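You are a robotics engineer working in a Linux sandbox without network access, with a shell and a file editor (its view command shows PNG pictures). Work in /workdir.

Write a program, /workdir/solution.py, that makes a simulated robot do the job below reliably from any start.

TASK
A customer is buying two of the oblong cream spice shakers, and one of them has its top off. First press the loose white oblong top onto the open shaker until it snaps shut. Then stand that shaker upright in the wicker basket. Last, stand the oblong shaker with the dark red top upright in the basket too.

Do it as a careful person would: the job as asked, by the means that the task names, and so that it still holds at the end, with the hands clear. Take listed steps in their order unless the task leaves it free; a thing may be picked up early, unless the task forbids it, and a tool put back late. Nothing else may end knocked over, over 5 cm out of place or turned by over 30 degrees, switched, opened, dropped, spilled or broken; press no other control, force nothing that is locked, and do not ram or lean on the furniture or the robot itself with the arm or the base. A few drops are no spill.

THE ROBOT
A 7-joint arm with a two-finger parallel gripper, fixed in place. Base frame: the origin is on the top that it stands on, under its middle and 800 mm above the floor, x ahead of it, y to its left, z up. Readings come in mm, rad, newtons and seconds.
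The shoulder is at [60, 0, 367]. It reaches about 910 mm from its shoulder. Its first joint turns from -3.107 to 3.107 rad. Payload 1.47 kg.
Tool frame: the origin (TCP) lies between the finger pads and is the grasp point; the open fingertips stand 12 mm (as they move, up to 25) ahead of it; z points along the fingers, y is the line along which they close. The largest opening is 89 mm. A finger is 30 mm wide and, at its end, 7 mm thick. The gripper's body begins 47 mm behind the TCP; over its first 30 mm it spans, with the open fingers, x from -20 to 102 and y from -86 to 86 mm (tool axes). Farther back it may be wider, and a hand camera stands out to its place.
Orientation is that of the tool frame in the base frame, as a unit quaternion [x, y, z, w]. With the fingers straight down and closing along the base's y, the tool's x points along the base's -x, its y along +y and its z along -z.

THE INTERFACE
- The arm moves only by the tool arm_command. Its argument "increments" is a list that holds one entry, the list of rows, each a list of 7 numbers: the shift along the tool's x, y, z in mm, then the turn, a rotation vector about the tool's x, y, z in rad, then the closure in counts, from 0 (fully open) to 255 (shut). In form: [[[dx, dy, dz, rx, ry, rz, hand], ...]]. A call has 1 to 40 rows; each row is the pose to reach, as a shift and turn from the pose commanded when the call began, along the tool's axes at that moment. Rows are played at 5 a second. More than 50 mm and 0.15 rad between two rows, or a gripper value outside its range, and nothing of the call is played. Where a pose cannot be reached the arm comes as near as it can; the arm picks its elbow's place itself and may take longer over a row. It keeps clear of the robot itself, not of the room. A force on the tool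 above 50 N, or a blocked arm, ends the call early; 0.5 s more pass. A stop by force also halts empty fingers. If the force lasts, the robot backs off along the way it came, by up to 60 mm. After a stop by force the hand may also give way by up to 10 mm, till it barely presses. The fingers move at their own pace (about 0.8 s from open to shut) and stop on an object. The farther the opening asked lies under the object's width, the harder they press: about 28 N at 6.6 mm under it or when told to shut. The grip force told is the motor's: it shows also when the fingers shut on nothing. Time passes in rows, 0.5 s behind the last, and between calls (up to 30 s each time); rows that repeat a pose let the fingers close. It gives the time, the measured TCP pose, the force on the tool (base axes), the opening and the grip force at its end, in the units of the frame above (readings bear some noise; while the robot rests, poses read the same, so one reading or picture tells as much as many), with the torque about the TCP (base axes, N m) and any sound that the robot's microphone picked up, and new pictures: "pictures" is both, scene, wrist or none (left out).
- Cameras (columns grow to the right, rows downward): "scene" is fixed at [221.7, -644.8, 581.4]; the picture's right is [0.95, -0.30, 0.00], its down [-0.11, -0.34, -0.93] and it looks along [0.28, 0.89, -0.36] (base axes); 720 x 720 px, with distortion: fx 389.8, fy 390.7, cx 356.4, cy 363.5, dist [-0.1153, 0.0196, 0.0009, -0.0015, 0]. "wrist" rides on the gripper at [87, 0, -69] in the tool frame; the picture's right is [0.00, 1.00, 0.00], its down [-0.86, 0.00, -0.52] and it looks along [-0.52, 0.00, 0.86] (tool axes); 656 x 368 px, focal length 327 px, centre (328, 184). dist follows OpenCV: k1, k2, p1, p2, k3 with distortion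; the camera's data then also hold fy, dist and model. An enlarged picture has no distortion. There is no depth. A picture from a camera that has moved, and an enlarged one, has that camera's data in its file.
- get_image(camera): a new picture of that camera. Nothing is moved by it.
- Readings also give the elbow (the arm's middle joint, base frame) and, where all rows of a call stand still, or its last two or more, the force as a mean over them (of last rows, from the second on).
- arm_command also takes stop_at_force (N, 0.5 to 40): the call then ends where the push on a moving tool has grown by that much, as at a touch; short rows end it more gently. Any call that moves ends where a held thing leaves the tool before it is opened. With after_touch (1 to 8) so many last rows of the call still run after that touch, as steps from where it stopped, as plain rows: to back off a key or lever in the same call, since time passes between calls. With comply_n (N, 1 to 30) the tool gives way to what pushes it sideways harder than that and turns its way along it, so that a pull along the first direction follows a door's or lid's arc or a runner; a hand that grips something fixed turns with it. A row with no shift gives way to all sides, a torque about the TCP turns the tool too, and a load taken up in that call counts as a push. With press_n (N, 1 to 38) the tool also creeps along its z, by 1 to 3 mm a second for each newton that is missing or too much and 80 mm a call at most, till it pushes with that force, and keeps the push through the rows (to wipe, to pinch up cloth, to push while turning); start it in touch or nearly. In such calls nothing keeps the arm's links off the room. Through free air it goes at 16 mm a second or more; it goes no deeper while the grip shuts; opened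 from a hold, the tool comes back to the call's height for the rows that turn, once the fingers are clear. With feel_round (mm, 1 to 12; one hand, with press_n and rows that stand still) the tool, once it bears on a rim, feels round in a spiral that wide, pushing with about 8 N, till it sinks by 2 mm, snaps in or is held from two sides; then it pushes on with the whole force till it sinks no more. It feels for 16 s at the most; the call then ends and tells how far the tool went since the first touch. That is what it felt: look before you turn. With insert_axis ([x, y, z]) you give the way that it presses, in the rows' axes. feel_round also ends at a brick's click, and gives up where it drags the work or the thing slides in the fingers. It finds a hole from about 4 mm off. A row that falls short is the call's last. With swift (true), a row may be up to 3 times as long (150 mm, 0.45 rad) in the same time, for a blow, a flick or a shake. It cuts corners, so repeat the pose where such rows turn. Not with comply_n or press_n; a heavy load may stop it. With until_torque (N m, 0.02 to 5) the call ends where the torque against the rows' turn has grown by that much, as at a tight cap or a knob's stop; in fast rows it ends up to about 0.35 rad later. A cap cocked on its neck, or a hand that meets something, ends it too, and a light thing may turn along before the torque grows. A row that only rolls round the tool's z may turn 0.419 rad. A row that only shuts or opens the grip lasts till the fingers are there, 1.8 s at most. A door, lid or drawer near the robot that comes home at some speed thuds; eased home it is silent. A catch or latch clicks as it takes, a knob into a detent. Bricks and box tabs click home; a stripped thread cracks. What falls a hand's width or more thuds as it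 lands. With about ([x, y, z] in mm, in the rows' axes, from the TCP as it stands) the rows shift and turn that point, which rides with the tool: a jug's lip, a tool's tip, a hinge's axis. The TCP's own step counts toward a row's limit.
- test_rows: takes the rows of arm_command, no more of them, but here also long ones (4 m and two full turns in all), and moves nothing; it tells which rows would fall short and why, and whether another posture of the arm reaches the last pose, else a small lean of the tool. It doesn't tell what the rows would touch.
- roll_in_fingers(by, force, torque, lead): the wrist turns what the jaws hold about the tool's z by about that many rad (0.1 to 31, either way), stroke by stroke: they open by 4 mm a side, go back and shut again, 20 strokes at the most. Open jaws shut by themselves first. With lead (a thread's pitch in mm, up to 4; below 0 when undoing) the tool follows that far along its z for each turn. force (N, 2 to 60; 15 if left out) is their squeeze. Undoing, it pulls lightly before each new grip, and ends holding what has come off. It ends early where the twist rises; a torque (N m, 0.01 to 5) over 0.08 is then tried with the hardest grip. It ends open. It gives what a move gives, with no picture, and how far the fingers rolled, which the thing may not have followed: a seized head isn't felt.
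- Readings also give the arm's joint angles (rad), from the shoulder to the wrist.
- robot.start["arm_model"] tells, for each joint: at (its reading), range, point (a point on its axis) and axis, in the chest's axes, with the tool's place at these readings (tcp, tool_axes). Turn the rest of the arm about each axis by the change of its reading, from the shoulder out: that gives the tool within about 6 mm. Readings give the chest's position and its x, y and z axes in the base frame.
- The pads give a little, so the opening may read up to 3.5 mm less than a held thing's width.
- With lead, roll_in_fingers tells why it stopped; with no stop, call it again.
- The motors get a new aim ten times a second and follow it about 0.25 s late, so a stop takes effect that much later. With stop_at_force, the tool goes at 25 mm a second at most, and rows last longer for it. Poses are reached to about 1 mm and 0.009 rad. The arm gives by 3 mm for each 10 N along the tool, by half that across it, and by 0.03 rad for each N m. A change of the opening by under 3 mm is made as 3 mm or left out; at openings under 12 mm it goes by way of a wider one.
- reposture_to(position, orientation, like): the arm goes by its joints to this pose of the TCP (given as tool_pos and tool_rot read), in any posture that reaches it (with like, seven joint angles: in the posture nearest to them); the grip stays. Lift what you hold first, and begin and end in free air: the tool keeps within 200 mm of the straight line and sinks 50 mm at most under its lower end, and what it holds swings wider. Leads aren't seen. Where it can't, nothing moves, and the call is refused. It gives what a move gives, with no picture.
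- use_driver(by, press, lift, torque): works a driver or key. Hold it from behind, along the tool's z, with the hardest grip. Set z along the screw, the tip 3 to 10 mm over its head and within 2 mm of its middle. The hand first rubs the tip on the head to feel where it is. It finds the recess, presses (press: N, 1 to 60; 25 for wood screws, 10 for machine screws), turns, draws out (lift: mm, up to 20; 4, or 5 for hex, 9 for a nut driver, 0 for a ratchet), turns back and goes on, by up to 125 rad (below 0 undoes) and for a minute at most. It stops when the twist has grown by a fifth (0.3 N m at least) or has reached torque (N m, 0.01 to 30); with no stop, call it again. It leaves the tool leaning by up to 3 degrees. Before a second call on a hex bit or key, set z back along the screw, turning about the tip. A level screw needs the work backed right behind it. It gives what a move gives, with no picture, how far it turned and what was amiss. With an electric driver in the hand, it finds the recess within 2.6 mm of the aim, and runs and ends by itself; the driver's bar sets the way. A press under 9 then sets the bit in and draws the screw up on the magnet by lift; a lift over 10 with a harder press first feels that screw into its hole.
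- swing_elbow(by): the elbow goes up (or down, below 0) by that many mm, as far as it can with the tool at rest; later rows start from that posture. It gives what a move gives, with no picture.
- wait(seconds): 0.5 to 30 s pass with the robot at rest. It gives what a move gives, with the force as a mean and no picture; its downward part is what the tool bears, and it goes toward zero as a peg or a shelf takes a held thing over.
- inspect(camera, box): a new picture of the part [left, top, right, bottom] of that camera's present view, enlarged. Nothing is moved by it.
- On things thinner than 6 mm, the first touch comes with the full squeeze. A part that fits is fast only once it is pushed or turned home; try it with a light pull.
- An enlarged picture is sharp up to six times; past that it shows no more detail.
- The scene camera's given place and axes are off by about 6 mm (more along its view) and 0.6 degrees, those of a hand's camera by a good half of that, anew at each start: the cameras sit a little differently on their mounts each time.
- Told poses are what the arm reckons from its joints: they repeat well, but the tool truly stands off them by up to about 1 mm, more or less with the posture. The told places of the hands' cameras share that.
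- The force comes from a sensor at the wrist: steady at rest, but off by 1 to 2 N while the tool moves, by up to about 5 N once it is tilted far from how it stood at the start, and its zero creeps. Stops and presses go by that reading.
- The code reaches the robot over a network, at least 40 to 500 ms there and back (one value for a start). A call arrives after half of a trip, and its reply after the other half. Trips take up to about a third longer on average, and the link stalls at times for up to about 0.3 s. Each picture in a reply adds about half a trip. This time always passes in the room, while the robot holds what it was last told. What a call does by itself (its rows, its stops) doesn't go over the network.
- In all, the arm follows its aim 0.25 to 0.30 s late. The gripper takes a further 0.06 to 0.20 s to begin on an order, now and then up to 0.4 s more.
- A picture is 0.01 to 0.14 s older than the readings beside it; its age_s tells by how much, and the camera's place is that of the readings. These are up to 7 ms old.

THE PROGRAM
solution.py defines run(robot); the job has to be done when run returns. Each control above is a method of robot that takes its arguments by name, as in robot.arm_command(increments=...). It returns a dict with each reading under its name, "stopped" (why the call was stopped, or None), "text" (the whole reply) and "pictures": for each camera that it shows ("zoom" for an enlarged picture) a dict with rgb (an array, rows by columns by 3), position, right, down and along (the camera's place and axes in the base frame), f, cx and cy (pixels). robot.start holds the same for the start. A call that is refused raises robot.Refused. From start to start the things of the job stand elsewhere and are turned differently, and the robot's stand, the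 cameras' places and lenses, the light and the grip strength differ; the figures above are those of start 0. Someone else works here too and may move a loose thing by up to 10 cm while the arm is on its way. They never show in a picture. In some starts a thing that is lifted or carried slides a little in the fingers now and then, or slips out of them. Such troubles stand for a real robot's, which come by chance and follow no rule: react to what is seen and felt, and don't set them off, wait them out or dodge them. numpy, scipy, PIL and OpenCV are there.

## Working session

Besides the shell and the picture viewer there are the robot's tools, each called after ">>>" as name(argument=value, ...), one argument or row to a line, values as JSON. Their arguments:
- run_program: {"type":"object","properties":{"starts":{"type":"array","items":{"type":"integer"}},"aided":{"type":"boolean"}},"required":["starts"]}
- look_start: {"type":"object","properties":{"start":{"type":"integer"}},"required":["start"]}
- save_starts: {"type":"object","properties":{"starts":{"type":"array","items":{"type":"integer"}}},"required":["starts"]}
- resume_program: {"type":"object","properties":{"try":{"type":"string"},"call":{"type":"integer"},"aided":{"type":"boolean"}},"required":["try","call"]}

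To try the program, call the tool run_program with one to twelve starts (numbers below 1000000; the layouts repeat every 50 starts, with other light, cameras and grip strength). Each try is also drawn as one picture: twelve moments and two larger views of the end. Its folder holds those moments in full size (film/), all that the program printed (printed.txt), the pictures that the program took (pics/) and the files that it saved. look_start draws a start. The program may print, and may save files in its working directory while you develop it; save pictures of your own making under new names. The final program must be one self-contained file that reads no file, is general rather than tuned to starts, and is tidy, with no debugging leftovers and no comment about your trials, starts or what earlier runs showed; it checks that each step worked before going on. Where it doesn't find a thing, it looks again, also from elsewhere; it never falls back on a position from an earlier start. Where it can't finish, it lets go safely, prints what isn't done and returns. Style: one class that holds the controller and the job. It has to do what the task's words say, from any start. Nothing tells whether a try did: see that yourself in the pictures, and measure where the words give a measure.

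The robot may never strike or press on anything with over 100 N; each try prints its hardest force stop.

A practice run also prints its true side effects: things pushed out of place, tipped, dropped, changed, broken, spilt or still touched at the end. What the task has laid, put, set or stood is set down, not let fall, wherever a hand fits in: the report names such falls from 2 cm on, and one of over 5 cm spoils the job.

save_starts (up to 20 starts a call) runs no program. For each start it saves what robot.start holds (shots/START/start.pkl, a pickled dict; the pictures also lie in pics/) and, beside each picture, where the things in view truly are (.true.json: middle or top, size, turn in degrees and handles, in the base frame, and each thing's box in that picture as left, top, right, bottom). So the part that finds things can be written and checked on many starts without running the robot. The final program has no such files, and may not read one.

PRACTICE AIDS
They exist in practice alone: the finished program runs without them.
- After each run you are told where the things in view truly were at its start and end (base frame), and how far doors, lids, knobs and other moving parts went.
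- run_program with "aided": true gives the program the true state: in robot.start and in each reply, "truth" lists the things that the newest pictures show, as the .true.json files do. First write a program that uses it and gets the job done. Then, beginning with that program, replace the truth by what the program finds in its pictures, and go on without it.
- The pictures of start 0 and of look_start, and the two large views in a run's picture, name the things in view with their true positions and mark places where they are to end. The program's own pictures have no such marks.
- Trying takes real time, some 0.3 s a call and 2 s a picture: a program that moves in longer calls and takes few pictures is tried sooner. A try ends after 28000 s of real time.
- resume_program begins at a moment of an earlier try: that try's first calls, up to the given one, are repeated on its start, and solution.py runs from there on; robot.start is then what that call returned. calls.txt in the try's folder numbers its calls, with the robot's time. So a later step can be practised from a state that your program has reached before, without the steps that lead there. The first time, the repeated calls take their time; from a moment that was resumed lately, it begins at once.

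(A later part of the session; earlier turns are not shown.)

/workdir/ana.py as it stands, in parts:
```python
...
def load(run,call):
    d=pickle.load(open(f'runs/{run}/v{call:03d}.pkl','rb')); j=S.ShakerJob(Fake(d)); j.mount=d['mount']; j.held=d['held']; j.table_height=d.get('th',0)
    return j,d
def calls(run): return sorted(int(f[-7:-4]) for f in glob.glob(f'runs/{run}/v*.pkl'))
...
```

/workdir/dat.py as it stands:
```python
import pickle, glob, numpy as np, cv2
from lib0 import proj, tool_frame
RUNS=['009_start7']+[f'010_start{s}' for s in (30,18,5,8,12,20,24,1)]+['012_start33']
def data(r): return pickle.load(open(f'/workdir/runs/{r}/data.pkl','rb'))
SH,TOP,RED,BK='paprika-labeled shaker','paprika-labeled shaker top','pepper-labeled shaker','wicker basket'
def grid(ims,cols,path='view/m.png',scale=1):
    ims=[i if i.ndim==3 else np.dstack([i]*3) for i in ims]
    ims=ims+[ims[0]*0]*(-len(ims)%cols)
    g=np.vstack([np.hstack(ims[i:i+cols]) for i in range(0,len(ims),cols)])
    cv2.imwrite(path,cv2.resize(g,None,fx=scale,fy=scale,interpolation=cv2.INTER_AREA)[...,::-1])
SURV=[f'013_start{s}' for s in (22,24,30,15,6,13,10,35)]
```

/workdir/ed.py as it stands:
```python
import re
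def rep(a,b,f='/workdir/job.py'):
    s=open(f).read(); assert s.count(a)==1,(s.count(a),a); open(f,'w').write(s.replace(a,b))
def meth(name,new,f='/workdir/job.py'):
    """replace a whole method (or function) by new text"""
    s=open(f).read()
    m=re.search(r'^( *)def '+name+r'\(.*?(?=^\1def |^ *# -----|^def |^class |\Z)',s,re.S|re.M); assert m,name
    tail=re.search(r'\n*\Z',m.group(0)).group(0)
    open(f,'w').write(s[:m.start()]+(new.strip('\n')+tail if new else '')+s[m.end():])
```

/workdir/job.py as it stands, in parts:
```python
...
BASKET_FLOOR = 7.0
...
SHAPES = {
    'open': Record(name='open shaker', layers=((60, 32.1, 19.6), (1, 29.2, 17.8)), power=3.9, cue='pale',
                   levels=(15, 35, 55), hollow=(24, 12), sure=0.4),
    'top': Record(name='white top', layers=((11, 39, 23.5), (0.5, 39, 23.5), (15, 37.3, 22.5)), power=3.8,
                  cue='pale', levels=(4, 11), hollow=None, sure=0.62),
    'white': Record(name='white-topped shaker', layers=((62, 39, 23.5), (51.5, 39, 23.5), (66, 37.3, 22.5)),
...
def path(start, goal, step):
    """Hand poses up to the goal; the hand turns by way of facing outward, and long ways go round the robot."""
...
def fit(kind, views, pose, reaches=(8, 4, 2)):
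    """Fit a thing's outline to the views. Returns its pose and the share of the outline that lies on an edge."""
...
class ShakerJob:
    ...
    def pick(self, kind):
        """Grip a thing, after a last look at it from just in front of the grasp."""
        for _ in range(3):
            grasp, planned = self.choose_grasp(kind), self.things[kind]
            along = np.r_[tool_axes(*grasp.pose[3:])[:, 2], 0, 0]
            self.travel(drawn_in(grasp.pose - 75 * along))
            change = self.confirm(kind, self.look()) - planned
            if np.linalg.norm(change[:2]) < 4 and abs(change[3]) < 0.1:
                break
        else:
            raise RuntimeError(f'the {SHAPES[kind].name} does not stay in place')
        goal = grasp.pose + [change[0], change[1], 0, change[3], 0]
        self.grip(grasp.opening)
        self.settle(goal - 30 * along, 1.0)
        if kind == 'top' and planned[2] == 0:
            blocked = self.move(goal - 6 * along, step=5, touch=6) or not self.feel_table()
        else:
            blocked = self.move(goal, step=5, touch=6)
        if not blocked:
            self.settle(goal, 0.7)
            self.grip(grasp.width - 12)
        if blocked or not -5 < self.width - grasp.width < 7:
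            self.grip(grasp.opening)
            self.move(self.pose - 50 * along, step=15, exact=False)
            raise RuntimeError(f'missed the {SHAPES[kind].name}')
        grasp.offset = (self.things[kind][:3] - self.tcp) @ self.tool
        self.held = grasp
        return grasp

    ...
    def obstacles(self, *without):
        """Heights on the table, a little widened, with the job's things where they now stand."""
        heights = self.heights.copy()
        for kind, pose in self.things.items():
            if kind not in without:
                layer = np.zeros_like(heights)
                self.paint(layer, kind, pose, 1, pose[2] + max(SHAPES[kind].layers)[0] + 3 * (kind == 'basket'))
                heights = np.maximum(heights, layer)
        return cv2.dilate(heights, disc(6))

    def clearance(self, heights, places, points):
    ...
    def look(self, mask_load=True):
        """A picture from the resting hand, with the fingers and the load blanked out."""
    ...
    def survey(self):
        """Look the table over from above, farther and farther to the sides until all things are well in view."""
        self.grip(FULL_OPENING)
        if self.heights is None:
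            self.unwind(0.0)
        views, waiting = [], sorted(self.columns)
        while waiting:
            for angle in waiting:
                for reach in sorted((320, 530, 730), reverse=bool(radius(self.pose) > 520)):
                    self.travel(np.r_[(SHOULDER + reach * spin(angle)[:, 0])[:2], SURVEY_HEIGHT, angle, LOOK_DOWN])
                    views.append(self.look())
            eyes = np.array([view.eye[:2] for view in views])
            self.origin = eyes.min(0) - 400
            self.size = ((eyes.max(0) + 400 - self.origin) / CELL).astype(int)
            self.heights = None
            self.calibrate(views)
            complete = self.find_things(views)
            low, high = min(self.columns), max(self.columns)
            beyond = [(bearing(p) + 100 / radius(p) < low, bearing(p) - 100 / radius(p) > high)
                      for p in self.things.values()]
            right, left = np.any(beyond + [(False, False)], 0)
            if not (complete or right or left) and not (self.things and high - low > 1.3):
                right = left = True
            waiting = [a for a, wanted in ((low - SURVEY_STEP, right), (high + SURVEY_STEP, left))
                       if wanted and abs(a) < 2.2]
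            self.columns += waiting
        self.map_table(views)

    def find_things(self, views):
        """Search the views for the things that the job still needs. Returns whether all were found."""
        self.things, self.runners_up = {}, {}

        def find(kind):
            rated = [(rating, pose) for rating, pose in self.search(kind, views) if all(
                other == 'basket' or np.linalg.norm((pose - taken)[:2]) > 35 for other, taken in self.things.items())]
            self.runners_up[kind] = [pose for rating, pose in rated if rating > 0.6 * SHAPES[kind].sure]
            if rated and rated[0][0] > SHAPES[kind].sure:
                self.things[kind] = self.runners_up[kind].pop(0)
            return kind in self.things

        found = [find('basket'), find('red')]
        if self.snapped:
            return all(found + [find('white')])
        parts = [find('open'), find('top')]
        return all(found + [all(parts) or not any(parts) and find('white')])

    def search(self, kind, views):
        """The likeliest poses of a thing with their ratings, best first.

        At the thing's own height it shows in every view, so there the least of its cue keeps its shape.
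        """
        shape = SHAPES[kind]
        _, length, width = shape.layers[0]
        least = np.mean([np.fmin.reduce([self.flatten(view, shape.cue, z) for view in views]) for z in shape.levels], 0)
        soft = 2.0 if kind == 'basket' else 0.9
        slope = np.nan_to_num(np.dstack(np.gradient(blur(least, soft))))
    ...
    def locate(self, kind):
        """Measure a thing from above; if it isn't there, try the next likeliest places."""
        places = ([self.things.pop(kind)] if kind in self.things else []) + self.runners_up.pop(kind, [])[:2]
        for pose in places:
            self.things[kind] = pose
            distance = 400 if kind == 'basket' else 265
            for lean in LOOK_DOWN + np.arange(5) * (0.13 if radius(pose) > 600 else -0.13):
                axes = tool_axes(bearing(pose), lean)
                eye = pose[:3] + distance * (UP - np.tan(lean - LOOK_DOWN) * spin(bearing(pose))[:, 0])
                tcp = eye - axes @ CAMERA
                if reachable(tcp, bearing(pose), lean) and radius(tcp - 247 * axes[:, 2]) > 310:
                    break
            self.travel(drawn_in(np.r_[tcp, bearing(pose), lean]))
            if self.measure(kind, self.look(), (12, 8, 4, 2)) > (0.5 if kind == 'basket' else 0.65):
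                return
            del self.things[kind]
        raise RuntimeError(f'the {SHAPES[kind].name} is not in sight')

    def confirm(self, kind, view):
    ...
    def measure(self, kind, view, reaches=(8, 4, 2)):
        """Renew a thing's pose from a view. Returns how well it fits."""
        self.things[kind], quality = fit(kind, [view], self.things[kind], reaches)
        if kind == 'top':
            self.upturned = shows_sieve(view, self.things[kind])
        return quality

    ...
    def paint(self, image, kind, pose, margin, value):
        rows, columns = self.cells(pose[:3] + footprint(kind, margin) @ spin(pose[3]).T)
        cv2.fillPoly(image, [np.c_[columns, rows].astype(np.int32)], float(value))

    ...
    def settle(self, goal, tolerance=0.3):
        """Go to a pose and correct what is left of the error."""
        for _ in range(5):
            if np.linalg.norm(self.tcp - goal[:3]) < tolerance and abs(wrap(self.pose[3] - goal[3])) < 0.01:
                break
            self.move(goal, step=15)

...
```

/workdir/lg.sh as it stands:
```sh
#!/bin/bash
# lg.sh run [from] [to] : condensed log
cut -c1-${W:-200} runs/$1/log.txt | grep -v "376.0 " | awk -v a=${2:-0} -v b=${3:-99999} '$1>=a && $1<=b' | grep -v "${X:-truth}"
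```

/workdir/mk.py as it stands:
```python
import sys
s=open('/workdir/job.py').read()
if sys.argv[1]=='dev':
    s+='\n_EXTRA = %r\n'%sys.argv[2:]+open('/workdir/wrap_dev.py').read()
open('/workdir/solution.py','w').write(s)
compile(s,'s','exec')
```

```bash
cd /workdir && X=zzzz W=220 ./lg.sh 023_start87 0 140 | head -120
```

```text
   0    0.0 let_go
   0    0.0 survey
   0    0.0   unwind 0.00
   2  177.3     * reposture_to  tcp [440.2, 0.1, 400.0] F [1.6, -0.4, -1.0] w 88.4 
   5  180.6     truth SH=[686.0, 0.0, 30.0] -172.0deg; BK=[476.0, -28.0, 41.0] 168.0deg; RED=[270.0, 20.0, 59.0] -90.0deg
   7  183.7     truth SH=[686.0, 0.0, 30.0] -172.0deg; BK=[476.0, -28.0, 41.0] 168.0deg
   9  186.7     truth SH=[686.0, 0.0, 30.0] -172.0deg; BK=[476.0, -28.0, 41.0] 168.0deg
  11  191.4     truth SH=[686.0, 0.0, 30.0] -172.0deg; BK=[476.0, -28.0, 41.0] 168.0deg; TOP=[686.0, 77.0, 8.0] -112.0deg tilt180
  13  194.3     truth SH=[686.0, 0.0, 30.0] -172.0deg; BK=[476.0, -28.0, 41.0] 168.0deg; TOP=[686.0, 77.0, 8.0] -112.0deg tilt180
  15  197.5     truth SH=[686.0, 0.0, 30.0] -172.0deg; BK=[476.0, -28.0, 41.0] 168.0deg; RED=[270.0, 20.0, 59.0] -90.0deg
  17  199.8     truth SH=[686.0, 0.0, 30.0] -172.0deg; BK=[476.0, -28.0, 41.0] 168.0deg; RED=[270.0, 20.0, 59.0] -90.0deg
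  19  202.9     truth SH=[686.0, 0.0, 30.0] -172.0deg; BK=[476.0, -28.0, 41.0] 168.0deg; TOP=[686.0, 77.0, 8.0] -112.0deg tilt180
  22  208.1     truth SH=[686.0, 0.0, 30.0] -172.0deg; BK=[476.0, -28.0, 41.0] 168.0deg; TOP=[686.0, 77.0, 8.0] -112.0deg tilt180
  22  208.1  things {'basket': '[472.2 -27.8 0.00 -0.22]', 'red': '[269.4 19.9 0.00 1.57]', 'open': '[685.9 0.28 0.00 0.14]', 'top': '[687.2 77.9 0.00 1.20]'} {shift=[3.70 2.00 -1.50], turn=[0.00 0.00 -0.00], zoom=1.00, 
  22  208.1 close_shaker
  22  208.1   locate top
  22  208.1     travel [648.9 73.1 160.9 0.12 0.55]
  25  219.6       truth SH=[686.0, 0.0, 30.0] -172.0deg; BK=[476.0, -28.0, 41.0] 168.0deg; TOP=[686.0, 77.0, 8.0] -112.0deg tilt180; RED=[270.0, 20.0, 59.0] -90.0deg
  25  219.6     fit top [687.2 77.9 0.00 1.20] -> [686.3 77.3 0.00 1.19] 67.9deg q=0.99
  25  219.6   turn_top_over
  25  219.6     take_top
  25  219.6       bring_near top
  25  219.6         pick top
  25  219.6           travel [686.3 77.3 99.6 1.19 0.00]
  28  224.6             truth SH=[686.0, 0.0, 30.0] -172.0deg; BK=[476.0, -28.0, 41.0] 168.0deg; TOP=[686.0, 77.0, 8.0] -112.0deg tilt180
  28  224.6           fit top [686.3 77.3 0.00 1.19] -> [686.1 76.2 0.00 1.19] 68.0deg q=0.94
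  32  230.3           *  {'stop_at_force': 6} tcp [686.4, 76.5, 30.0] F [0.1, -0.2, -0.1] w 70.4 
  32  230.3           feel_table
  33  232.5             *  {'stop_at_force': 3} tcp [686.7, 76.5, 18.9] F [0.1, -0.6, 0.5] w 70.4 stopped in row 8: the force on the tool changed by as much as was asked; the commanded pos
  34  233.5            = feel_table True 
  34  233.5            table_height 0.48
  36  236.0          = pick {kind=top, pose=[686.3 77.3 24.6 1.19 0.00], lean=0.00, width=47.00, room=34.36, opening=71.00, offset=[0.06 0.41 24.5], yaw=0, square=False, cost=0.05} 
  36  236.0         choose_site {kind=top, pose=[686.3 77.3 24.6 1.19 0.00], lean=0.00, width=47.00, room=34.36, opening=71.00, offset=[0.06 0.41 24.5], yaw=0, square=False, cost=0.05}
  36  236.0          = choose_site {place=[691.7 -87.8 0.00], pose=[691.3 -87.6 24.5 1.05 0.00], cost=1.19, enclosed=False} 
  36  236.0         put_down {place=[691.7 -87.8 0.00], pose=[691.3 -87.6 24.5 1.05 0.00], cost=1.19, enclosed=False}
  36  236.0           travel [691.3 -87.6 38.5 1.05 0.00]
  40  244.4           *  {'stop_at_force': 3} tcp [691.2, -87.6, 25.1] F [0.3, -0.3, 0.6] w 47.3 stopped in row 10: the force on the tool changed by as much as was asked; the commanded po
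  44  250.3         locate top
  44  250.3           travel [653.4 -82.5 160.9 -0.14 0.55]
  47  256.9             truth SH=[686.0, 0.0, 30.0] -172.0deg; BK=[476.0, -28.0, 41.0] 168.0deg; TOP=[692.0, -87.0, 8.0] -120.0deg tilt180; RED=[270.0, 20.0, 59.0] -90.0deg
  47  256.9           fit top [691.7 -87.8 0.00 1.05] -> [691.4 -87.1 0.00 1.05] 60.0deg q=0.99
  47  256.9       pick top
  47  256.9         travel [649.2 -160.2 70.0 1.05 0.96]
  49  261.4          q [-1.41 1.60 1.19 1.58 -0.53 0.78 -1.51]
  50  262.5           truth SH=[686.0, 0.0, 30.0] -172.0deg; BK=[476.0, -28.0, 41.0] 168.0deg; TOP=[692.0, -87.0, 8.0] -120.0deg tilt180; RED=[270.0, 20.0, 59.0] -90.0deg
  50  262.5         fit top [691.4 -87.1 0.00 1.05] -> [692.1 -85.2 0.00 1.04] 59.8deg q=0.92
  53  267.3         *  {'stop_at_force': 6} tcp [677.6, -109.1, 31.0] F [0.8, 1.0, 0.7] w 70.7 
  53  267.3         feel_table
  54  269.0           *  {'stop_at_force': 3} tcp [677.6, -109.2, 23.1] F [1.0, 0.9, 1.1] w 70.7 stopped in row 6: the force on the tool changed by as much as was asked; the commanded pos
  55  269.9          = feel_table True 
  55  269.9          table_height 0.34
  57  272.3        = pick {kind=top, pose=[679.9 -107.0 27.0 1.05 0.96], lean=0.96, width=47.00, room=40.00, opening=71.00, offset=[-8.4 0.01 34.0], yaw=0, square=True, cost=-0.98} 
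  60  281.1     *   tcp [687.6, -93.4, 80.5] F [0.6, 1.4, 0.3] w 34.7 stopped in row 4: the held thing left the tool; the commanded pose is now the measured one
  62  288.6   !! turn_top_over RuntimeError('the white top slipped out of the fingers')
  62  288.6 !! close_shaker RuntimeError('the white top slipped out of the fingers')
  62  288.6 let_go
  64  291.6 survey
  64  291.6     unwind -0.15
  66  297.3       * reposture_to  tcp [436.1, -56.1, 399.9] F [1.8, -0.5, -0.9] w 88.7 
  69  303.5     truth SH=[686.0, 0.0, 30.0] -172.0deg; BK=[476.0, -28.0, 41.0] 168.0deg; TOP=[623.0, -84.0, 8.0] -133.0deg tilt180
  71  306.2     truth SH=[686.0, 0.0, 30.0] -172.0deg; BK=[476.0, -28.0, 41.0] 168.0deg; TOP=[623.0, -84.0, 8.0] -133.0deg tilt180
  73  309.9     truth SH=[686.0, 0.0, 30.0] -172.0deg; BK=[476.0, -28.0, 41.0] 168.0deg; RED=[270.0, 20.0, 59.0] -90.0deg
  75  312.5     truth SH=[686.0, 0.0, 30.0] -172.0deg; BK=[476.0, -28.0, 41.0] 168.0deg; RED=[270.0, 20.0, 59.0] -90.0deg
  77  316.9     truth SH=[686.0, 0.0, 30.0] -172.0deg; BK=[476.0, -28.0, 41.0] 168.0deg; TOP=[623.0, -84.0, 8.0] -133.0deg tilt180
  79  319.9     truth SH=[686.0, 0.0, 30.0] -172.0deg; BK=[476.0, -28.0, 41.0] 168.0deg; TOP=[623.0, -84.0, 8.0] -133.0deg tilt180
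  81  324.6     truth SH=[686.0, 0.0, 30.0] -172.0deg; BK=[476.0, -28.0, 41.0] 168.0deg
  83  327.8     truth SH=[686.0, 0.0, 30.0] -172.0deg; BK=[476.0, -28.0, 41.0] 168.0deg
  85  331.0     truth SH=[686.0, 0.0, 30.0] -172.0deg; BK=[476.0, -28.0, 41.0] 168.0deg; RED=[270.0, 20.0, 59.0] -90.0deg
  87  339.8     truth SH=[686.0, 0.0, 30.0] -172.0deg; BK=[476.0, -28.0, 41.0] 168.0deg; RED=[270.0, 20.0, 59.0] -90.0deg
  89  342.8     truth SH=[686.0, 0.0, 30.0] -172.0deg; BK=[476.0, -28.0, 41.0] 168.0deg
  91  345.7     truth SH=[686.0, 0.0, 30.0] -172.0deg; BK=[476.0, -28.0, 41.0] 168.0deg
  94  353.5     truth SH=[686.0, 0.0, 30.0] -172.0deg; BK=[476.0, -28.0, 41.0] 168.0deg
  96  356.5     truth SH=[686.0, 0.0, 30.0] -172.0deg; BK=[476.0, -28.0, 41.0] 168.0deg
  98  360.2     truth SH=[686.0, 0.0, 30.0] -172.0deg; BK=[476.0, -28.0, 41.0] 168.0deg; RED=[270.0, 20.0, 59.0] -90.0deg
  98  360.2  things {'basket': '[471.4 -27.6 0.00 -0.21]', 'red': '[269.0 20.3 0.00 1.57]', 'open': '[685.1 0.64 0.00 0.14]'} {shift=[3.40 2.10 -0.90], turn=[0.00 0.00 0.00], zoom=1.00, known=True}
  98  360.2 close_shaker
  98  360.2   locate top
  98  360.2   !! locate RuntimeError('the white top is not in sight')
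  98  360.2 !! close_shaker RuntimeError('the white top is not in sight')
  98  360.2 let_go
  98  360.2 survey
 100  375.9     truth SH=[686.0, 0.0, 30.0] -172.0deg; BK=[476.0, -28.0, 41.0] 168.0deg; RED=[270.0, 20.0, 59.0] -90.0deg
 102  379.7     truth SH=[686.0, 0.0, 30.0] -172.0deg; BK=[476.0, -28.0, 41.0] 168.0deg
 104  382.6     truth SH=[686.0, 0.0, 30.0] -172.0deg; BK=[476.0, -28.0, 41.0] 168.0deg
 106  385.9     truth SH=[686.0, 0.0, 30.0] -172.0deg; BK=[476.0, -28.0, 41.0] 168.0deg; TOP=[623.0, -84.0, 8.0] -133.0deg tilt180
 109  390.7     truth SH=[686.0, 0.0, 30.0] -172.0deg; BK=[476.0, -28.0, 41.0] 168.0deg; TOP=[623.0, -84.0, 8.0] -133.0deg tilt180
 111  393.6     truth SH=[686.0, 0.0, 30.0] -172.0deg; BK=[476.0, -28.0, 41.0] 168.0deg; RED=[270.0, 20.0, 59.0] -90.0deg
 113  396.0     truth SH=[686.0, 0.0, 30.0] -172.0deg; BK=[476.0, -28.0, 41.0] 168.0deg; RED=[270.0, 20.0, 59.0] -90.0deg
 115  399.2     truth SH=[686.0, 0.0, 30.0] -172.0deg; BK=[476.0, -28.0, 41.0] 168.0deg; TOP=[623.0, -84.0, 8.0] -133.0deg tilt180
 117  402.1     truth SH=[686.0, 0.0, 30.0] -172.0deg; BK=[476.0, -28.0, 41.0] 168.0deg; TOP=[623.0, -84.0, 8.0] -133.0deg tilt180
 119  405.3     truth SH=[686.0, 0.0, 30.0] -172.0deg; BK=[476.0, -28.0, 41.0] 168.0deg
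 121  408.4     truth SH=[686.0, 0.0, 30.0] -172.0deg; BK=[476.0, -28.0, 41.0] 168.0deg
 123  411.3     truth SH=[686.0, 0.0, 30.0] -172.0deg; BK=[476.0, -28.0, 41.0] 168.0deg; RED=[270.0, 20.0, 59.0] -90.0deg
 125  413.9     truth SH=[686.0, 0.0, 30.0] -172.0deg; BK=[476.0, -28.0, 41.0] 168.0deg; RED=[270.0, 20.0, 59.0] -90.0deg
 127  417.0     truth SH=[686.0, 0.0, 30.0] -172.0deg; BK=[476.0, -28.0, 41.0] 168.0deg
 129  419.9     truth SH=[686.0, 0.0, 30.0] -172.0deg; BK=[476.0, -28.0, 41.0] 168.0deg
 129  419.9  things {'basket': '[472.0 -27.6 0.00 -0.21]', 'red': '[269.3 20.3 0.00 1.57]', 'open': '[685.7 0.58 0.00 0.14]'} {shift=[3.40 2.20 -1.00], turn=[0.00 0.00 0.00], zoom=1.00, known=True}
 129  419.9 close_shaker
 129  419.9   locate top
 129  419.9     travel [152.6 416.3 166.8 1.35 0.42]
 132  438.4       truth SH=[686.0, 0.0, 30.0] -172.0deg; BK=[476.0, -28.0, 41.0] 168.0deg; RED=[270.0, 20.0, 59.0] -90.0deg
 132  438.4     fit top [156.3 433.1 0.00 1.58] -> [154.0 437.0 0.00 1.57] 90.2deg q=0.51
 132  438.4   !! locate RuntimeError('the white top is not in sight')
 132  438.4 !! close_shaker RuntimeError('the white top is not in sight')
 132  438.4 let_go
 133  439.6 survey
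 137  448.4     truth SH=[686.0, 0.0, 30.0] -172.0deg; BK=[476.0, -28.0, 41.0] 168.0deg; RED=[270.0, 20.0, 59.0] -90.0deg
 138  450.4    q [0.19 -0.24 -0.87 2.28 -0.37 0.50 0.27]
 139  451.4     truth SH=[686.0, 0.0, 30.0] -172.0deg; BK=[476.0, -28.0, 41.0] 168.0deg
```

View /workdir/runs/023_start87/film.png

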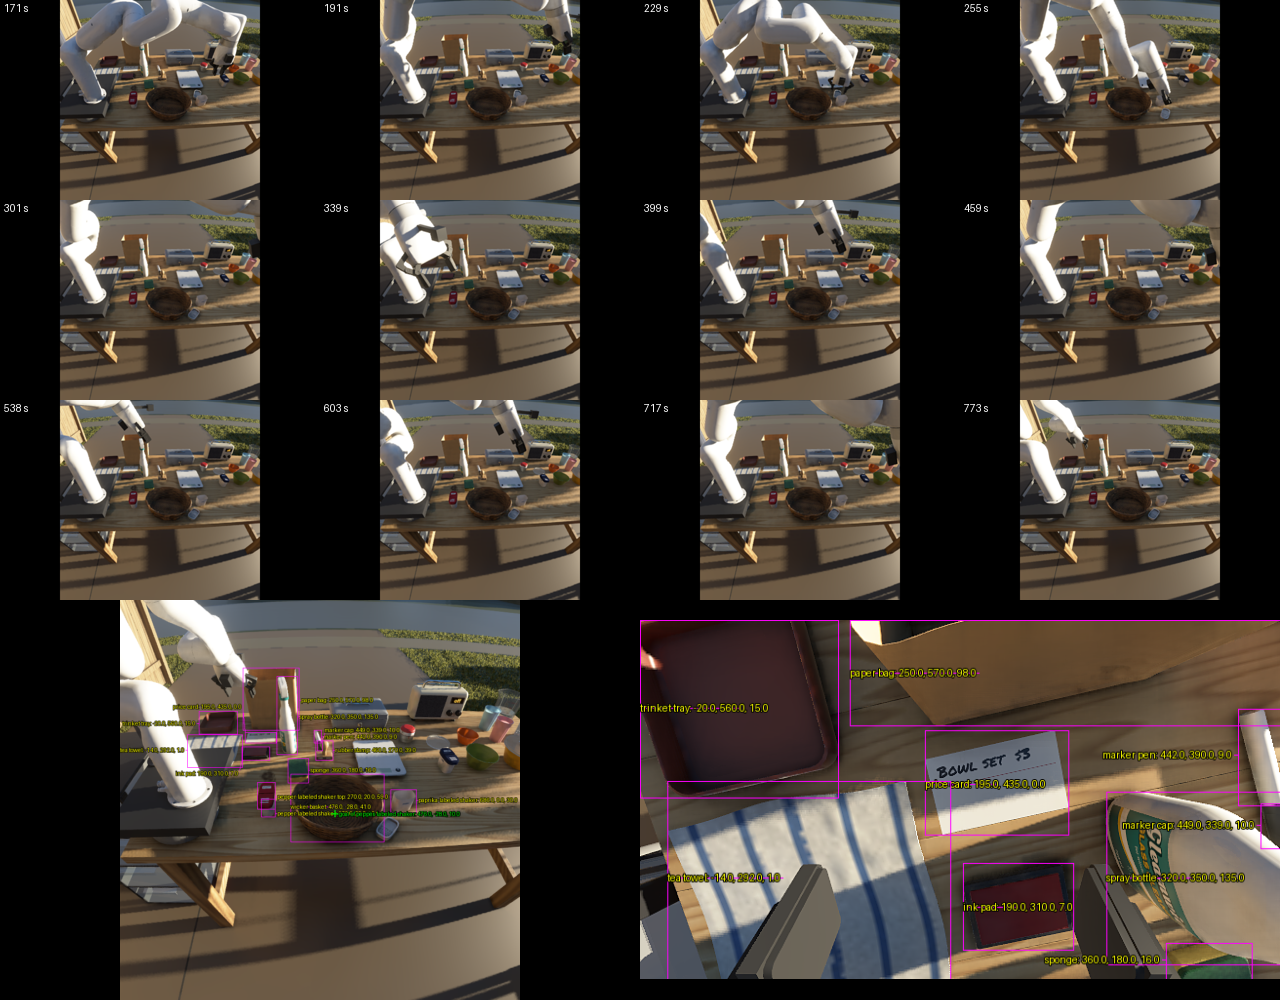

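```bash
cd /workdir && cat vw.py ana.py; python3 vw.py /tmp/a.png 2 656 023_start87:69,71,77,79,106,109
```

```text
# vw.py out cols width run:call ...
import sys,pickle,cv2,numpy as np
out,cols,W=sys.argv[1],int(sys.argv[2]),int(sys.argv[3]); ims=[]
for a in sys.argv[4:]:
    r,cs=a.split(':')
    for c in cs.split(','):
        im=pickle.load(open(f'runs/{r}/v{int(c):03d}.pkl','rb'))['pic']['rgb'][...,::-1]
        im=cv2.resize(im,(W,W*368//656),interpolation=cv2.INTER_AREA if W<656 else cv2.INTER_CUBIC); cv2.putText(im,f'{r}:{c}',(3,14),0,.45,(0,255,255),1); ims.append(im)
while len(ims)%cols: ims.append(ims[0]*0)
cv2.imwrite(out,np.vstack([np.hstack(ims[i:i+cols]) for i in range(0,len(ims),cols)]))
import sys,glob,pickle,numpy as np, job as S
from off import Fake
NM={'paprika-labeled shaker':'open','paprika-labeled shaker top':'top','pepper-labeled shaker top':'red'}
def load(run,call):
    d=pickle.load(open(f'runs/{run}/v{call:03d}.pkl','rb')); j=S.ShakerJob(Fake(d)); j.mount=d['mount']; j.held=d['held']; j.table_height=d.get('th',0)
    return j,d
def calls(run): return sorted(int(f[-7:-4]) for f in glob.glob(f'runs/{run}/v*.pkl'))
if __name__=='__main__':
  run=sys.argv[1]
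  for c in calls(run):
    if c<int(sys.argv[2]) or c>int(sys.argv[3]): continue
    j,d=load(run,c)
    if not j.mount.known: continue
    v=j.look(mask_load=False)
    for t in d['truth']:
        k=NM.get(t['name'])
        if not k or t.get('tilt'): continue
        z=t['foot_top_z'][0] if k!='red' else t['foot_top_z'][0]-51
        p=np.r_[t['centre'][:2],z,np.radians(t['yaw'])]
        f,q=S.fit(k,[v],p,(6,4,2))
        if q<0.8: continue
        e=f-p; et=e[:3]@S.spin(j.pose[3])
        print(c,k,'tcp',j.pose.round(2)[:3].round(),j.pose[3:].round(2),'at',p[:3],'err base',e[:2].round(1),'along/left',et[:2].round(1),'yaw %.1f q %.2f'%(np.degrees(e[3]),q),'px',S.project(v,p[:3]).round())
  print(j.mount)
```

View /tmp/a.png

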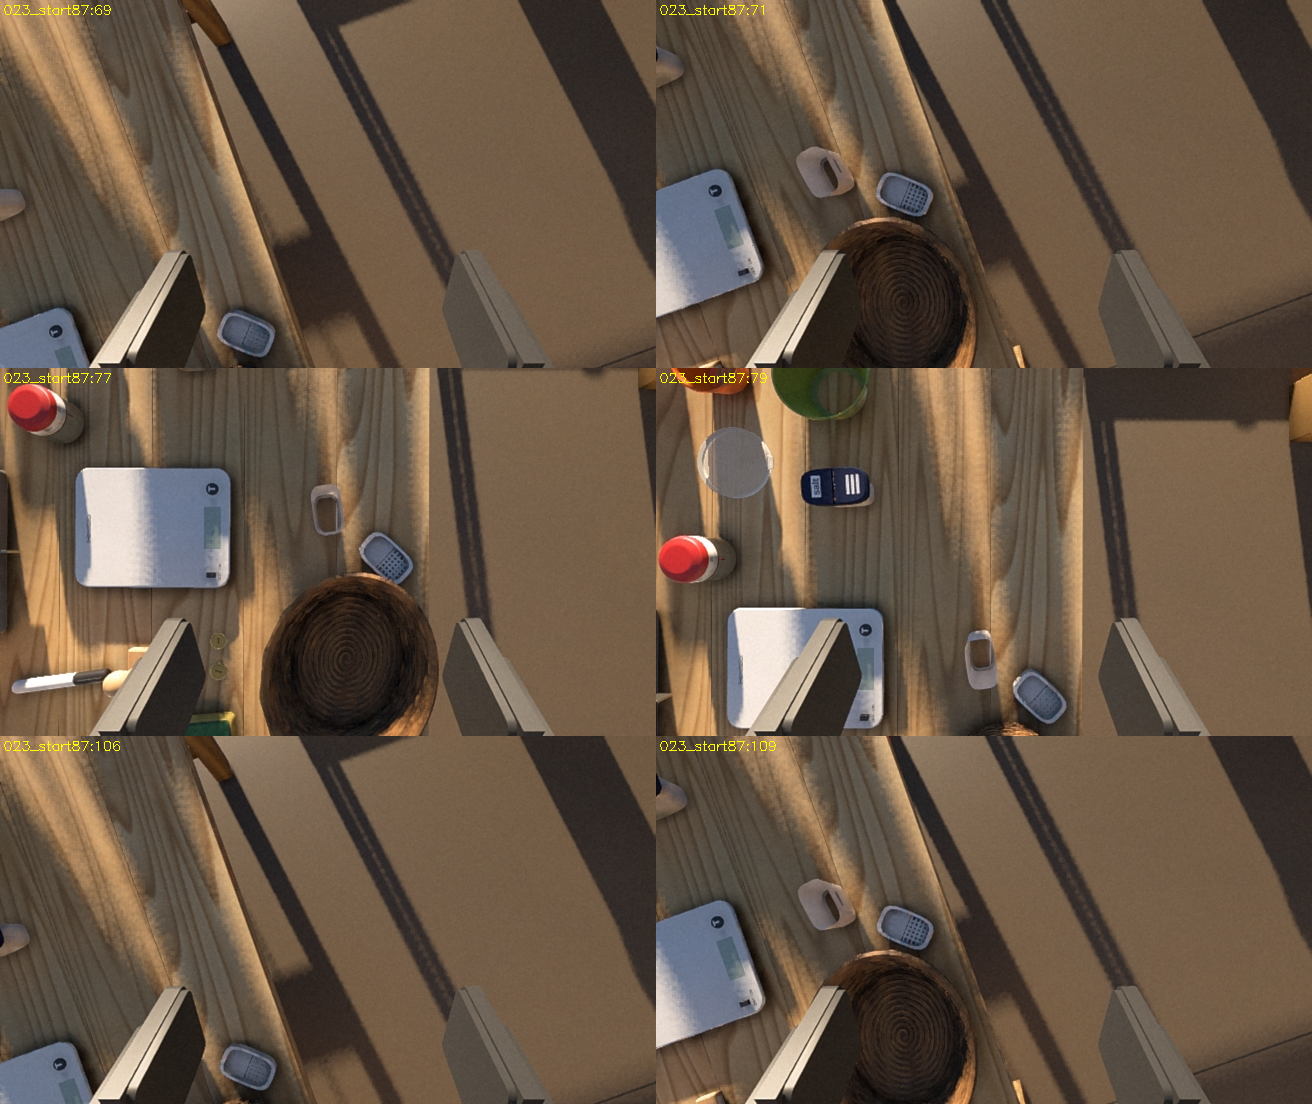

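```bash
cd /workdir && cat off.py | head -30; cat > sv.py <<'E'
import sys,glob,pickle,numpy as np,time, job as S
from ana import *
def survey(run,last,first=0):
    st=pickle.load(open(f'runs/{run}/state{last}.pkl','rb')); views=[]; truth={}
    for c in calls(run):
        if first<c<=last:
            j,d=load(run,c); j.mount=st['mount']; j.mount.known=True; views.append(j.look())
            for t in d['truth'] or []: truth[t['name']]=t
    vars(j).update({k:v for k,v in st.items()})
    return j,views,truth
if __name__=='__main__':
    j,views,truth=survey('023_start87',98,66)
    j.things={k:v for k,v in j.things.items()}
    print(len(views))
    print('all',[(round(r,2),p[:2].round()) for r,p in j.search('top',views)])
    for i,v in enumerate(views):
        t=time.time(); print(i,v.eye.round(),[(round(r,2),p[:2].round().tolist()) for r,p in j.search('top',[v])[:2]],round(time.time()-t,1), 'q',round(S.fit('top',[v],[623,-84,0,np.radians(-133)],(4,2))[1],2))
E
python3 sv.py
```

```text
import importlib, numpy as np, pickle, cv2, time
import job as S
from dat import *
from scipy.spatial.transform import Rotation
class Fake:
    Refused=KeyError
    def __init__(s,d): s.d=d; s.start=s.arm_command()
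    def arm_command(s,**k):
        d=s.d; return dict(tool_pos=d['p'],tool_rot=Rotation.from_matrix(d['R']).as_quat(),gripper_width=d['w'],text='',stopped=None,pictures={'wrist':d['pic']},**{'joint angles':[0]*7})
def view(j,d,**k): j.robot.d=d; return j.look(**k)
def surveyed(r):
    D=data(r); j=S.ShakerJob(Fake(D[0])); V=[view(j,d) for d in D if d['tag']=='survey']
    eyes=np.array([v.eye[:2] for v in V]); j.origin=eyes.min(0)-400; j.size=((eyes.max(0)+400-j.origin)/S.CELL).astype(int)
    j.calibrate(V); return j,V,D
def draw(j,extra=()):
    H=j.obstacles(); im=cv2.applyColorMap(np.clip(H*2,0,255).astype(np.uint8),cv2.COLORMAP_TURBO)[...,::-1].copy()
    im[H==0]=255; m=(H==0)&(j.free>0); im[m]=(np.array([200,200,200])-np.clip(j.litter[m,None]*120,0,120)*[0,1,1])-40*(j.inland[m,None]<48)
    for kind,pose,col in extra:
        r,c=j.cells(pose[:3]+S.footprint(kind,0)@S.spin(pose[3]).T); cv2.polylines(im,[np.c_[c,r].astype(np.int32)],True,col,2)
    c=np.mean([p[:2] for p in j.things.values()],0); r0,c0=j.cells(c+[20,90])
    return cv2.getRectSubPix(im,(480,480),(float(c0),float(r0)))[::-1,::-1]
15
all [(np.float64(0.34), array([326., 339.])), (np.float64(0.34), array([351., 176.])), (np.float64(0.32), array([233., 430.])), (np.float64(0.3), array([  2., 517.])), (np.float64(0.19), array([1037., -246.]))]
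0 [ 783. -265.  482.] [(np.float64(0.95), [621.0, -82.0]), (np.float64(0.29), [845.0, -182.0])] 0.8 q 0.99
1 [ 596. -197.  482.] [(np.float64(0.97), [622.0, -83.0]), (np.float64(0.45), [693.0, 21.0])] 0.8 q 0.99
2 [ 398. -125.  483.] [(np.float64(0.67), [624.0, -84.0]), (np.float64(0.38), [416.0, -21.0])] 0.9 q 0.82
3 [420.  -2. 483.] [(np.float64(0.47), [623.0, -84.0]), (np.float64(0.39), [327.0, 340.0])] 0.9 q 0.75
4 [631.  -2. 483.] [(np.float64(0.91), [622.0, -85.0]), (np.float64(0.84), [692.0, 1.0])] 0.8 q 0.94
5 [830.  -1. 483.] [(np.float64(0.96), [620.0, -84.0]), (np.float64(0.76), [670.0, 1.0])] 0.9 q 0.99
6 [786. 263. 483.] [(np.float64(0.7), [932.0, 173.0]), (np.float64(0.27), [882.0, 441.0])] 0.8 q 0.0
7 [596. 195. 483.] [(np.float64(0.72), [623.0, -85.0]), (np.float64(0.41), [695.0, -21.0])] 0.9 q 0.85
8 [400. 122. 484.] [(np.float64(0.39), [156.0, 432.0]), (np.float64(0.39), [325.0, 340.0])] 0.9 q 0.59
9 [ 335. -233.  486.] [(np.float64(0.72), [625.0, -84.0]), (np.float64(0.4), [521.0, 1.0])] 0.9 q 0.84
10 [ 495. -369.  485.] [(np.float64(0.87), [622.0, -82.0]), (np.float64(0.27), [878.0, -204.0])] 0.9 q 0.98
11 [ 648. -498.  484.] [(np.float64(0.32), [1041.0, -248.0]), (np.float64(0.3), [674.0, -339.0])] 0.9 q 0.0
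12 [651. 495. 483.] [(np.float64(0.42), [945.0, 161.0]), (np.float64(0.27), [927.0, 188.0])] 0.9 q 0.0
13 [498. 367. 483.] [(np.float64(0.41), [354.0, 197.0]), (np.float64(0.4), [636.0, -88.0])] 0.8 q 0.79
14 [337. 231. 483.] [(np.float64(0.44), [330.0, 338.0]), (np.float64(0.4), [287.0, 566.0])] 0.9 q 0.53
```

```bash
cd /workdir && cp job.py job_v4.py && python3 - <<'E'
from ed import *
meth('find_things','''
    def find_things(self, views):
        """Search the views for the things that the job still needs. Returns whether all were found."""
        self.things, self.runners_up = {}, {}

        def unclaimed(rated, least):
            taken, poses = [pose for kind, pose in self.things.items() if kind != 'basket'], []
            for rating, pose in sorted(rated, key=lambda pair: -pair[0]):
                if rating > least and all(np.linalg.norm((pose - other)[:2]) > 35 for other in taken + poses):
                    poses.append(pose)
            return poses

        def find(kind):
            rated, sure = self.search(kind, views), SHAPES[kind].sure
            if unclaimed(rated, sure):
                self.things[kind], *self.runners_up[kind] = unclaimed(rated, 0.6 * sure)
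            else:  # A neighbour may hide it from some sides.
                rated += [pair for view in views for pair in self.search(kind, [view])]
                self.runners_up[kind] = unclaimed(rated, 0.6 * sure)
            return kind in self.things

        found = [find('basket'), find('red')]
        if self.snapped:
            return all(found + [find('white')])
        parts = [find('open'), find('top')]
        return all(found + [all(parts) or not any(parts) and find('white')])
''')
rep("""        places = ([self.things.pop(kind)] if kind in self.things else []) + self.runners_up.pop(kind, [])[:2]
        for pose in places:
""","""        known = [self.things.pop(kind)] if kind in self.things else []
        for index, pose in enumerate(known + self.runners_up.pop(kind, [])[:2]):
""")
rep("""            if self.measure(kind, self.look(), (12, 8, 4, 2)) > (0.5 if kind == 'basket' else 0.65):
                return
""","""            if self.measure(kind, self.look(), (12, 8, 4, 2)) > (0.5 if kind == 'basket' else 0.65):
                if index >= len(known):
                    self.paint(self.heights, kind, self.things[kind], 12, 0)
                return
""")
rep("""                self.paint(layer, kind, pose, 1, pose[2] + max(SHAPES[kind].layers)[0] + 3 * (kind == 'basket'))
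""","""                self.paint(layer, kind, pose, 1, pose[2] + max(SHAPES[kind].layers)[0] + 3 * (kind == 'basket'))
                if kind == 'basket':
                    self.paint(layer, kind, pose, -30, BASKET_FLOOR)
""")
E
grep -n "def pick" -A3 job.py; ls runs | grep -E "^0(19|20)" | tr '\n' ' '; X=zzzz ./lg.sh 020_start64 0 200 | grep -n -B6 -A6 "missed" | head -60
```

```text
458:    def pick(self, kind):
459-        """Grip a thing, after a last look at it from just in front of the grasp."""
460-        for _ in range(3):
461-            grasp, planned = self.choose_grasp(kind), self.things[kind]
019_start72 019_start73 019_start74 019_start75 019_start76 019_start77 019_start78 019_start79 019_start80 019_start81 019_start82 019_start83 020_start100 020_start101 020_start102 020_start60 020_start64 020_start83 020_start84 020_start85 020_start86 020_start87 020_start88 020_start89 26-  26   53.6   bring_near open
27-  26   53.6     pick open
28-  26   53.6       travel [779.3 -103.2 135.2 -1.23 0.22]
29-  29   59.2         truth SH=[785.0, -119.0, 30.0] -70.0deg; BK=[500.0, 0.0, 41.0] 0.0deg; TOP=[840.0, 20.0, 8.0] -90.0deg
30-  29   59.2       fit open [784.9 -119.1 0.00 1.91] -> [785.0 -119.1 0.00 1.91] 109.7deg q=0.98
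31-  32   65.0       *  {'stop_at_force': 6} tcp [785.5, -116.5, 72.0] F [-0.1, -0.3, 1.2] w 62.7 stopped in row 7: the force on the tool changed by as much as was asked; the commanded pos
32:  33   66.6     !! pick RuntimeError('missed the open shaker')
33:  33   66.6   !! bring_near RuntimeError('missed the open shaker')
34:  33   66.6 !! close_shaker RuntimeError('missed the open shaker')
35-  33   66.6 let_go
36-  35   70.0 survey
37-  38   75.6     truth SH=[846.0, -104.0, 30.0] -82.0deg; BK=[500.0, 0.0, 41.0] 0.0deg
38-  40   79.4     truth SH=[846.0, -104.0, 30.0] -82.0deg; BK=[500.0, 0.0, 41.0] 0.0deg
39-  42   82.8     truth SH=[846.0, -104.0, 30.0] -82.0deg; BK=[500.0, 0.0, 41.0] 0.0deg; RED=[270.0, 20.0, 59.0] -90.0deg
40-  44   86.3     truth SH=[846.0, -104.0, 30.0] -82.0deg; BK=[500.0, 0.0, 41.0] 0.0deg; RED=[270.0, 20.0, 59.0] -90.0deg
```

```bash
cd /workdir && python3 - <<'E'
from ed import *
rep("""        self.settle(goal - 30 * along, 1.0)
        if kind == 'top' and planned[2] == 0:
""","""        self.settle(goal - 30 * along, 1.0)
        if fit(kind, [self.look()], self.things[kind], (4, 2))[1] < 0.3:
            blocked = True
        elif kind == 'top' and planned[2] == 0:
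""")
rep('''"""Grip a thing, after a last look at it from just in front of the grasp."""''','''"""Grip a thing, looking on the way in whether it is still there."""''')
E
python3 mk.py dev; python3 - <<'E'
import sys; sys.path.insert(0,'/workdir')
import os; os.chdir('/workdir')
from sv import *
j,views,truth=survey('023_start87',98,66)
t=time.time(); print(j.find_things(views), time.time()-t); print(j.things, j.runners_up)
E
ls runs/023_start87 | head -5; sed -n 160,175p runs/023_start87/calls.txt | cut -c1-100
```

```text
False 16.464024543762207
{'basket': array([ 4.71410541e+02, -2.75754834e+01,  0.00000000e+00, -2.08541185e-01]), 'red': array([269.00995407,  20.26302475,   0.        ,   1.57030896]), 'open': array([6.85063296e+02, 6.41093419e-01, 0.00000000e+00, 1.40185976e-01])} {'basket': [], 'red': [array([190.92722163, 303.28950544,   0.        ,   3.14921418])], 'open': [], 'top': [array([621.7459028 , -82.56582776,   0.        ,   0.81551113]), array([931.86695682, 172.98753913,   0.        ,   1.70471457]), array([926.78744015, 208.67829566,   0.        ,   1.72225445]), array([329.92855991, 338.2979867 ,   0.        ,   1.437331  ]), array([3.53609462e+02, 1.96783736e+02, 0.00000000e+00, 7.92347838e-02]), array([520.58849511,   0.60804966,   7.        ,   2.36694994]), array([287.2028492 , 565.95506531,   0.        ,   1.78037457]), array([156.38661212, 431.92431399,   0.        ,   1.5692518 ]), array([531.10922244, -49.26610652,   7.        ,   1.09455848]), array([487.83459771, -73.37571432,   7.        ,   2.98961804]), array([415.95520992, -20.64723692,   7.        ,   1.55832492]), array([4.46839668e+02, 2.07314388e+01, 7.00000000e+00, 2.48017240e-01]), array([ 5.47940423e+02, -1.28825259e+02,  0.00000000e+00, -1.33319283e-02]), array([439.52482261, -62.26689447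,   7.        ,   2.86624858])]}
calls.txt
film
film.png
log.txt
pics
160 267.3 s arm_command
161 269.0 s arm_command
162 269.9 s arm_command
163 270.7 s arm_command
164 272.3 s arm_command
165 274.2 s arm_command
166 279.5 s arm_command
167 281.1 s arm_command
168 283.3 s arm_command
169 288.6 s arm_command
170 289.6 s arm_command
171 291.6 s arm_command
172 294.1 s arm_command
173 297.3 s reposture_to
174 300.7 s arm_command
175 302.3 s arm_command
```

```bash
cd /workdir && python3 - <<'E'
from ed import *
rep("""            if self.measure(kind, self.look(), (12, 8, 4, 2)) > (0.5 if kind == 'basket' else 0.65):
                if index >= len(known):
""","""            guess = index >= len(known)
            if self.measure(kind, self.look(), (12, 8, 4, 2)) > (0.5 if kind == 'basket' else 0.8 if guess else 0.65):
                if guess:
""")
E
python3 mk.py dev; grep -h "fit \(top\|open\|red\|white\)" runs/019*/log.txt runs/020*/log.txt | sed 's/.*fit \([a-z]*\).*q=/\1 /' | sort | awk '{a[$1]=a[$1]" "$2} END{for(k in a) print k, substr(a[k],1,120)}'
```

```text
red  0.81 0.83 0.84 0.84 0.86 0.86 0.87 0.87 0.87 0.88 0.88 0.89 0.89 0.89 0.89 0.90 0.90 0.91 0.91 0.91 0.92 0.92 0.92 0.94
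white  0.72 0.74 0.84 0.85 0.85 0.86 0.87 0.87 0.88 0.88 0.88 0.88 0.89 0.89 0.89 0.89 0.89 0.89 0.89 0.89 0.89 0.89 0.89 0.90
open  0.10 0.14 0.92 0.94 0.95 0.97 0.97 0.97 0.98 0.98 0.98 0.98 0.98 0.98 0.98 0.98 0.98 0.98 0.98 0.98 0.98 0.98 0.98 0.98
top  0.24 0.25 0.28 0.47 0.49 0.50 0.65 0.66 0.66 0.68 0.70 0.74 0.80 0.85 0.86 0.94 0.94 0.95 0.95 0.96 0.96 0.96 0.96 0.96
```

>>> resume_program(
  try="runs/023_start87",
  call=171,
  aided=true,
)

```text
start 87: the program ran to its end; ended at 526 s after 152 calls; force stops 0; side effects: none; picture: runs/024_start87/film.png
truly, at the start (base frame, mm): paprika-labeled shaker middle [686.0, 0.0, 30.0], turned -172.0 degrees; wicker basket middle [476.0, -28.0, 41.0], turned 168.0 degrees; pepper-labeled shaker middle [270.0, 20.0, 30.0], turned -90.0 degrees; pepper-labeled shaker flap middle [270.0, -4.0, 65.0], turned to -0.0 degrees (shut 0.0, open 120.0); pepper-labeled shaker top middle [270.0, 20.0, 59.0], turned -90.0 degrees
truly, at the end (base frame, mm): paprika-labeled shaker middle [514.0, -38.0, 37.0], turned -104.0 degrees; wicker basket middle [476.0, -28.0, 41.0], turned 168.0 degrees; pepper-labeled shaker middle [433.0, -21.0, 37.0], turned -102.0 degrees; pepper-labeled shaker flap middle [428.0, -44.0, 72.0], turned to -0.0 degrees (shut 0.0, open 120.0); pepper-labeled shaker top middle [433.0, -21.0, 66.0], turned -102.0 degrees; paprika-labeled shaker flap middle [510.0, -56.0, 72.0], turned to -0.0 degrees (shut 0.0, open 120.0); paprika-labeled shaker top middle [514.0, -38.0, 66.0], turned -103.0 degrees; coin middle [455.0, 160.0, 1.0], turned -20.0 degrees; coin middle [500.0, 160.0, 1.0], turned -90.0 degrees; sponge middle [360.0, 180.0, 16.0]; rubber stamp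 middle [460.0, 270.0, 39.0], turned 0.0 degrees; kitchen scale tare button middle [720.0, 164.0, 19.0], slid to -0.0 (shut 0.0, open 2.0); spray bottle middle [320.0, 350.0, 135.0], turned -80.0 degrees; kitchen scale middle [665.0, 250.0, 9.0], turned 0.0 degrees
truly, parts that move: pepper-labeled shaker flap turns from 0 (shut) to 120 (open) degrees: -0 at the start, -0 to -0 on the way, -0 at the end; kitchen scale tare button slides from 0 (shut) to 2 (open) mm: -0 at the start, -0 to -0 on the way, -0 at the end; paprika-labeled shaker flap turns from 0 (shut) to 120 (open) degrees: 0 at the start, 0 to 0.2 on the way, -0 at the end; salt-labeled shaker flap turns from 0 (shut) to 120 (open) degrees: -0 at the start, -0 to -0 on the way, -0 at the end; dial turns from 0 (shut) to 355 (open) degrees: 0 at the start, 0 to 0 on the way, 0 at the end; cash box key turns from 0 (shut) to 90 (open) degrees: 0 at the start, 0 to 0 on the way, 0 at the end; cash box lid turns from 0 (shut) to 105 (open) degrees: -0 at the start, -0 to -0 on the way, -0 at the end; scale power switch slides from 0 (shut) to 8 (open) mm: 0 at the start, 0 to 0 on the way, 0 at the end
Done.
calls 152 time 525.9
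```

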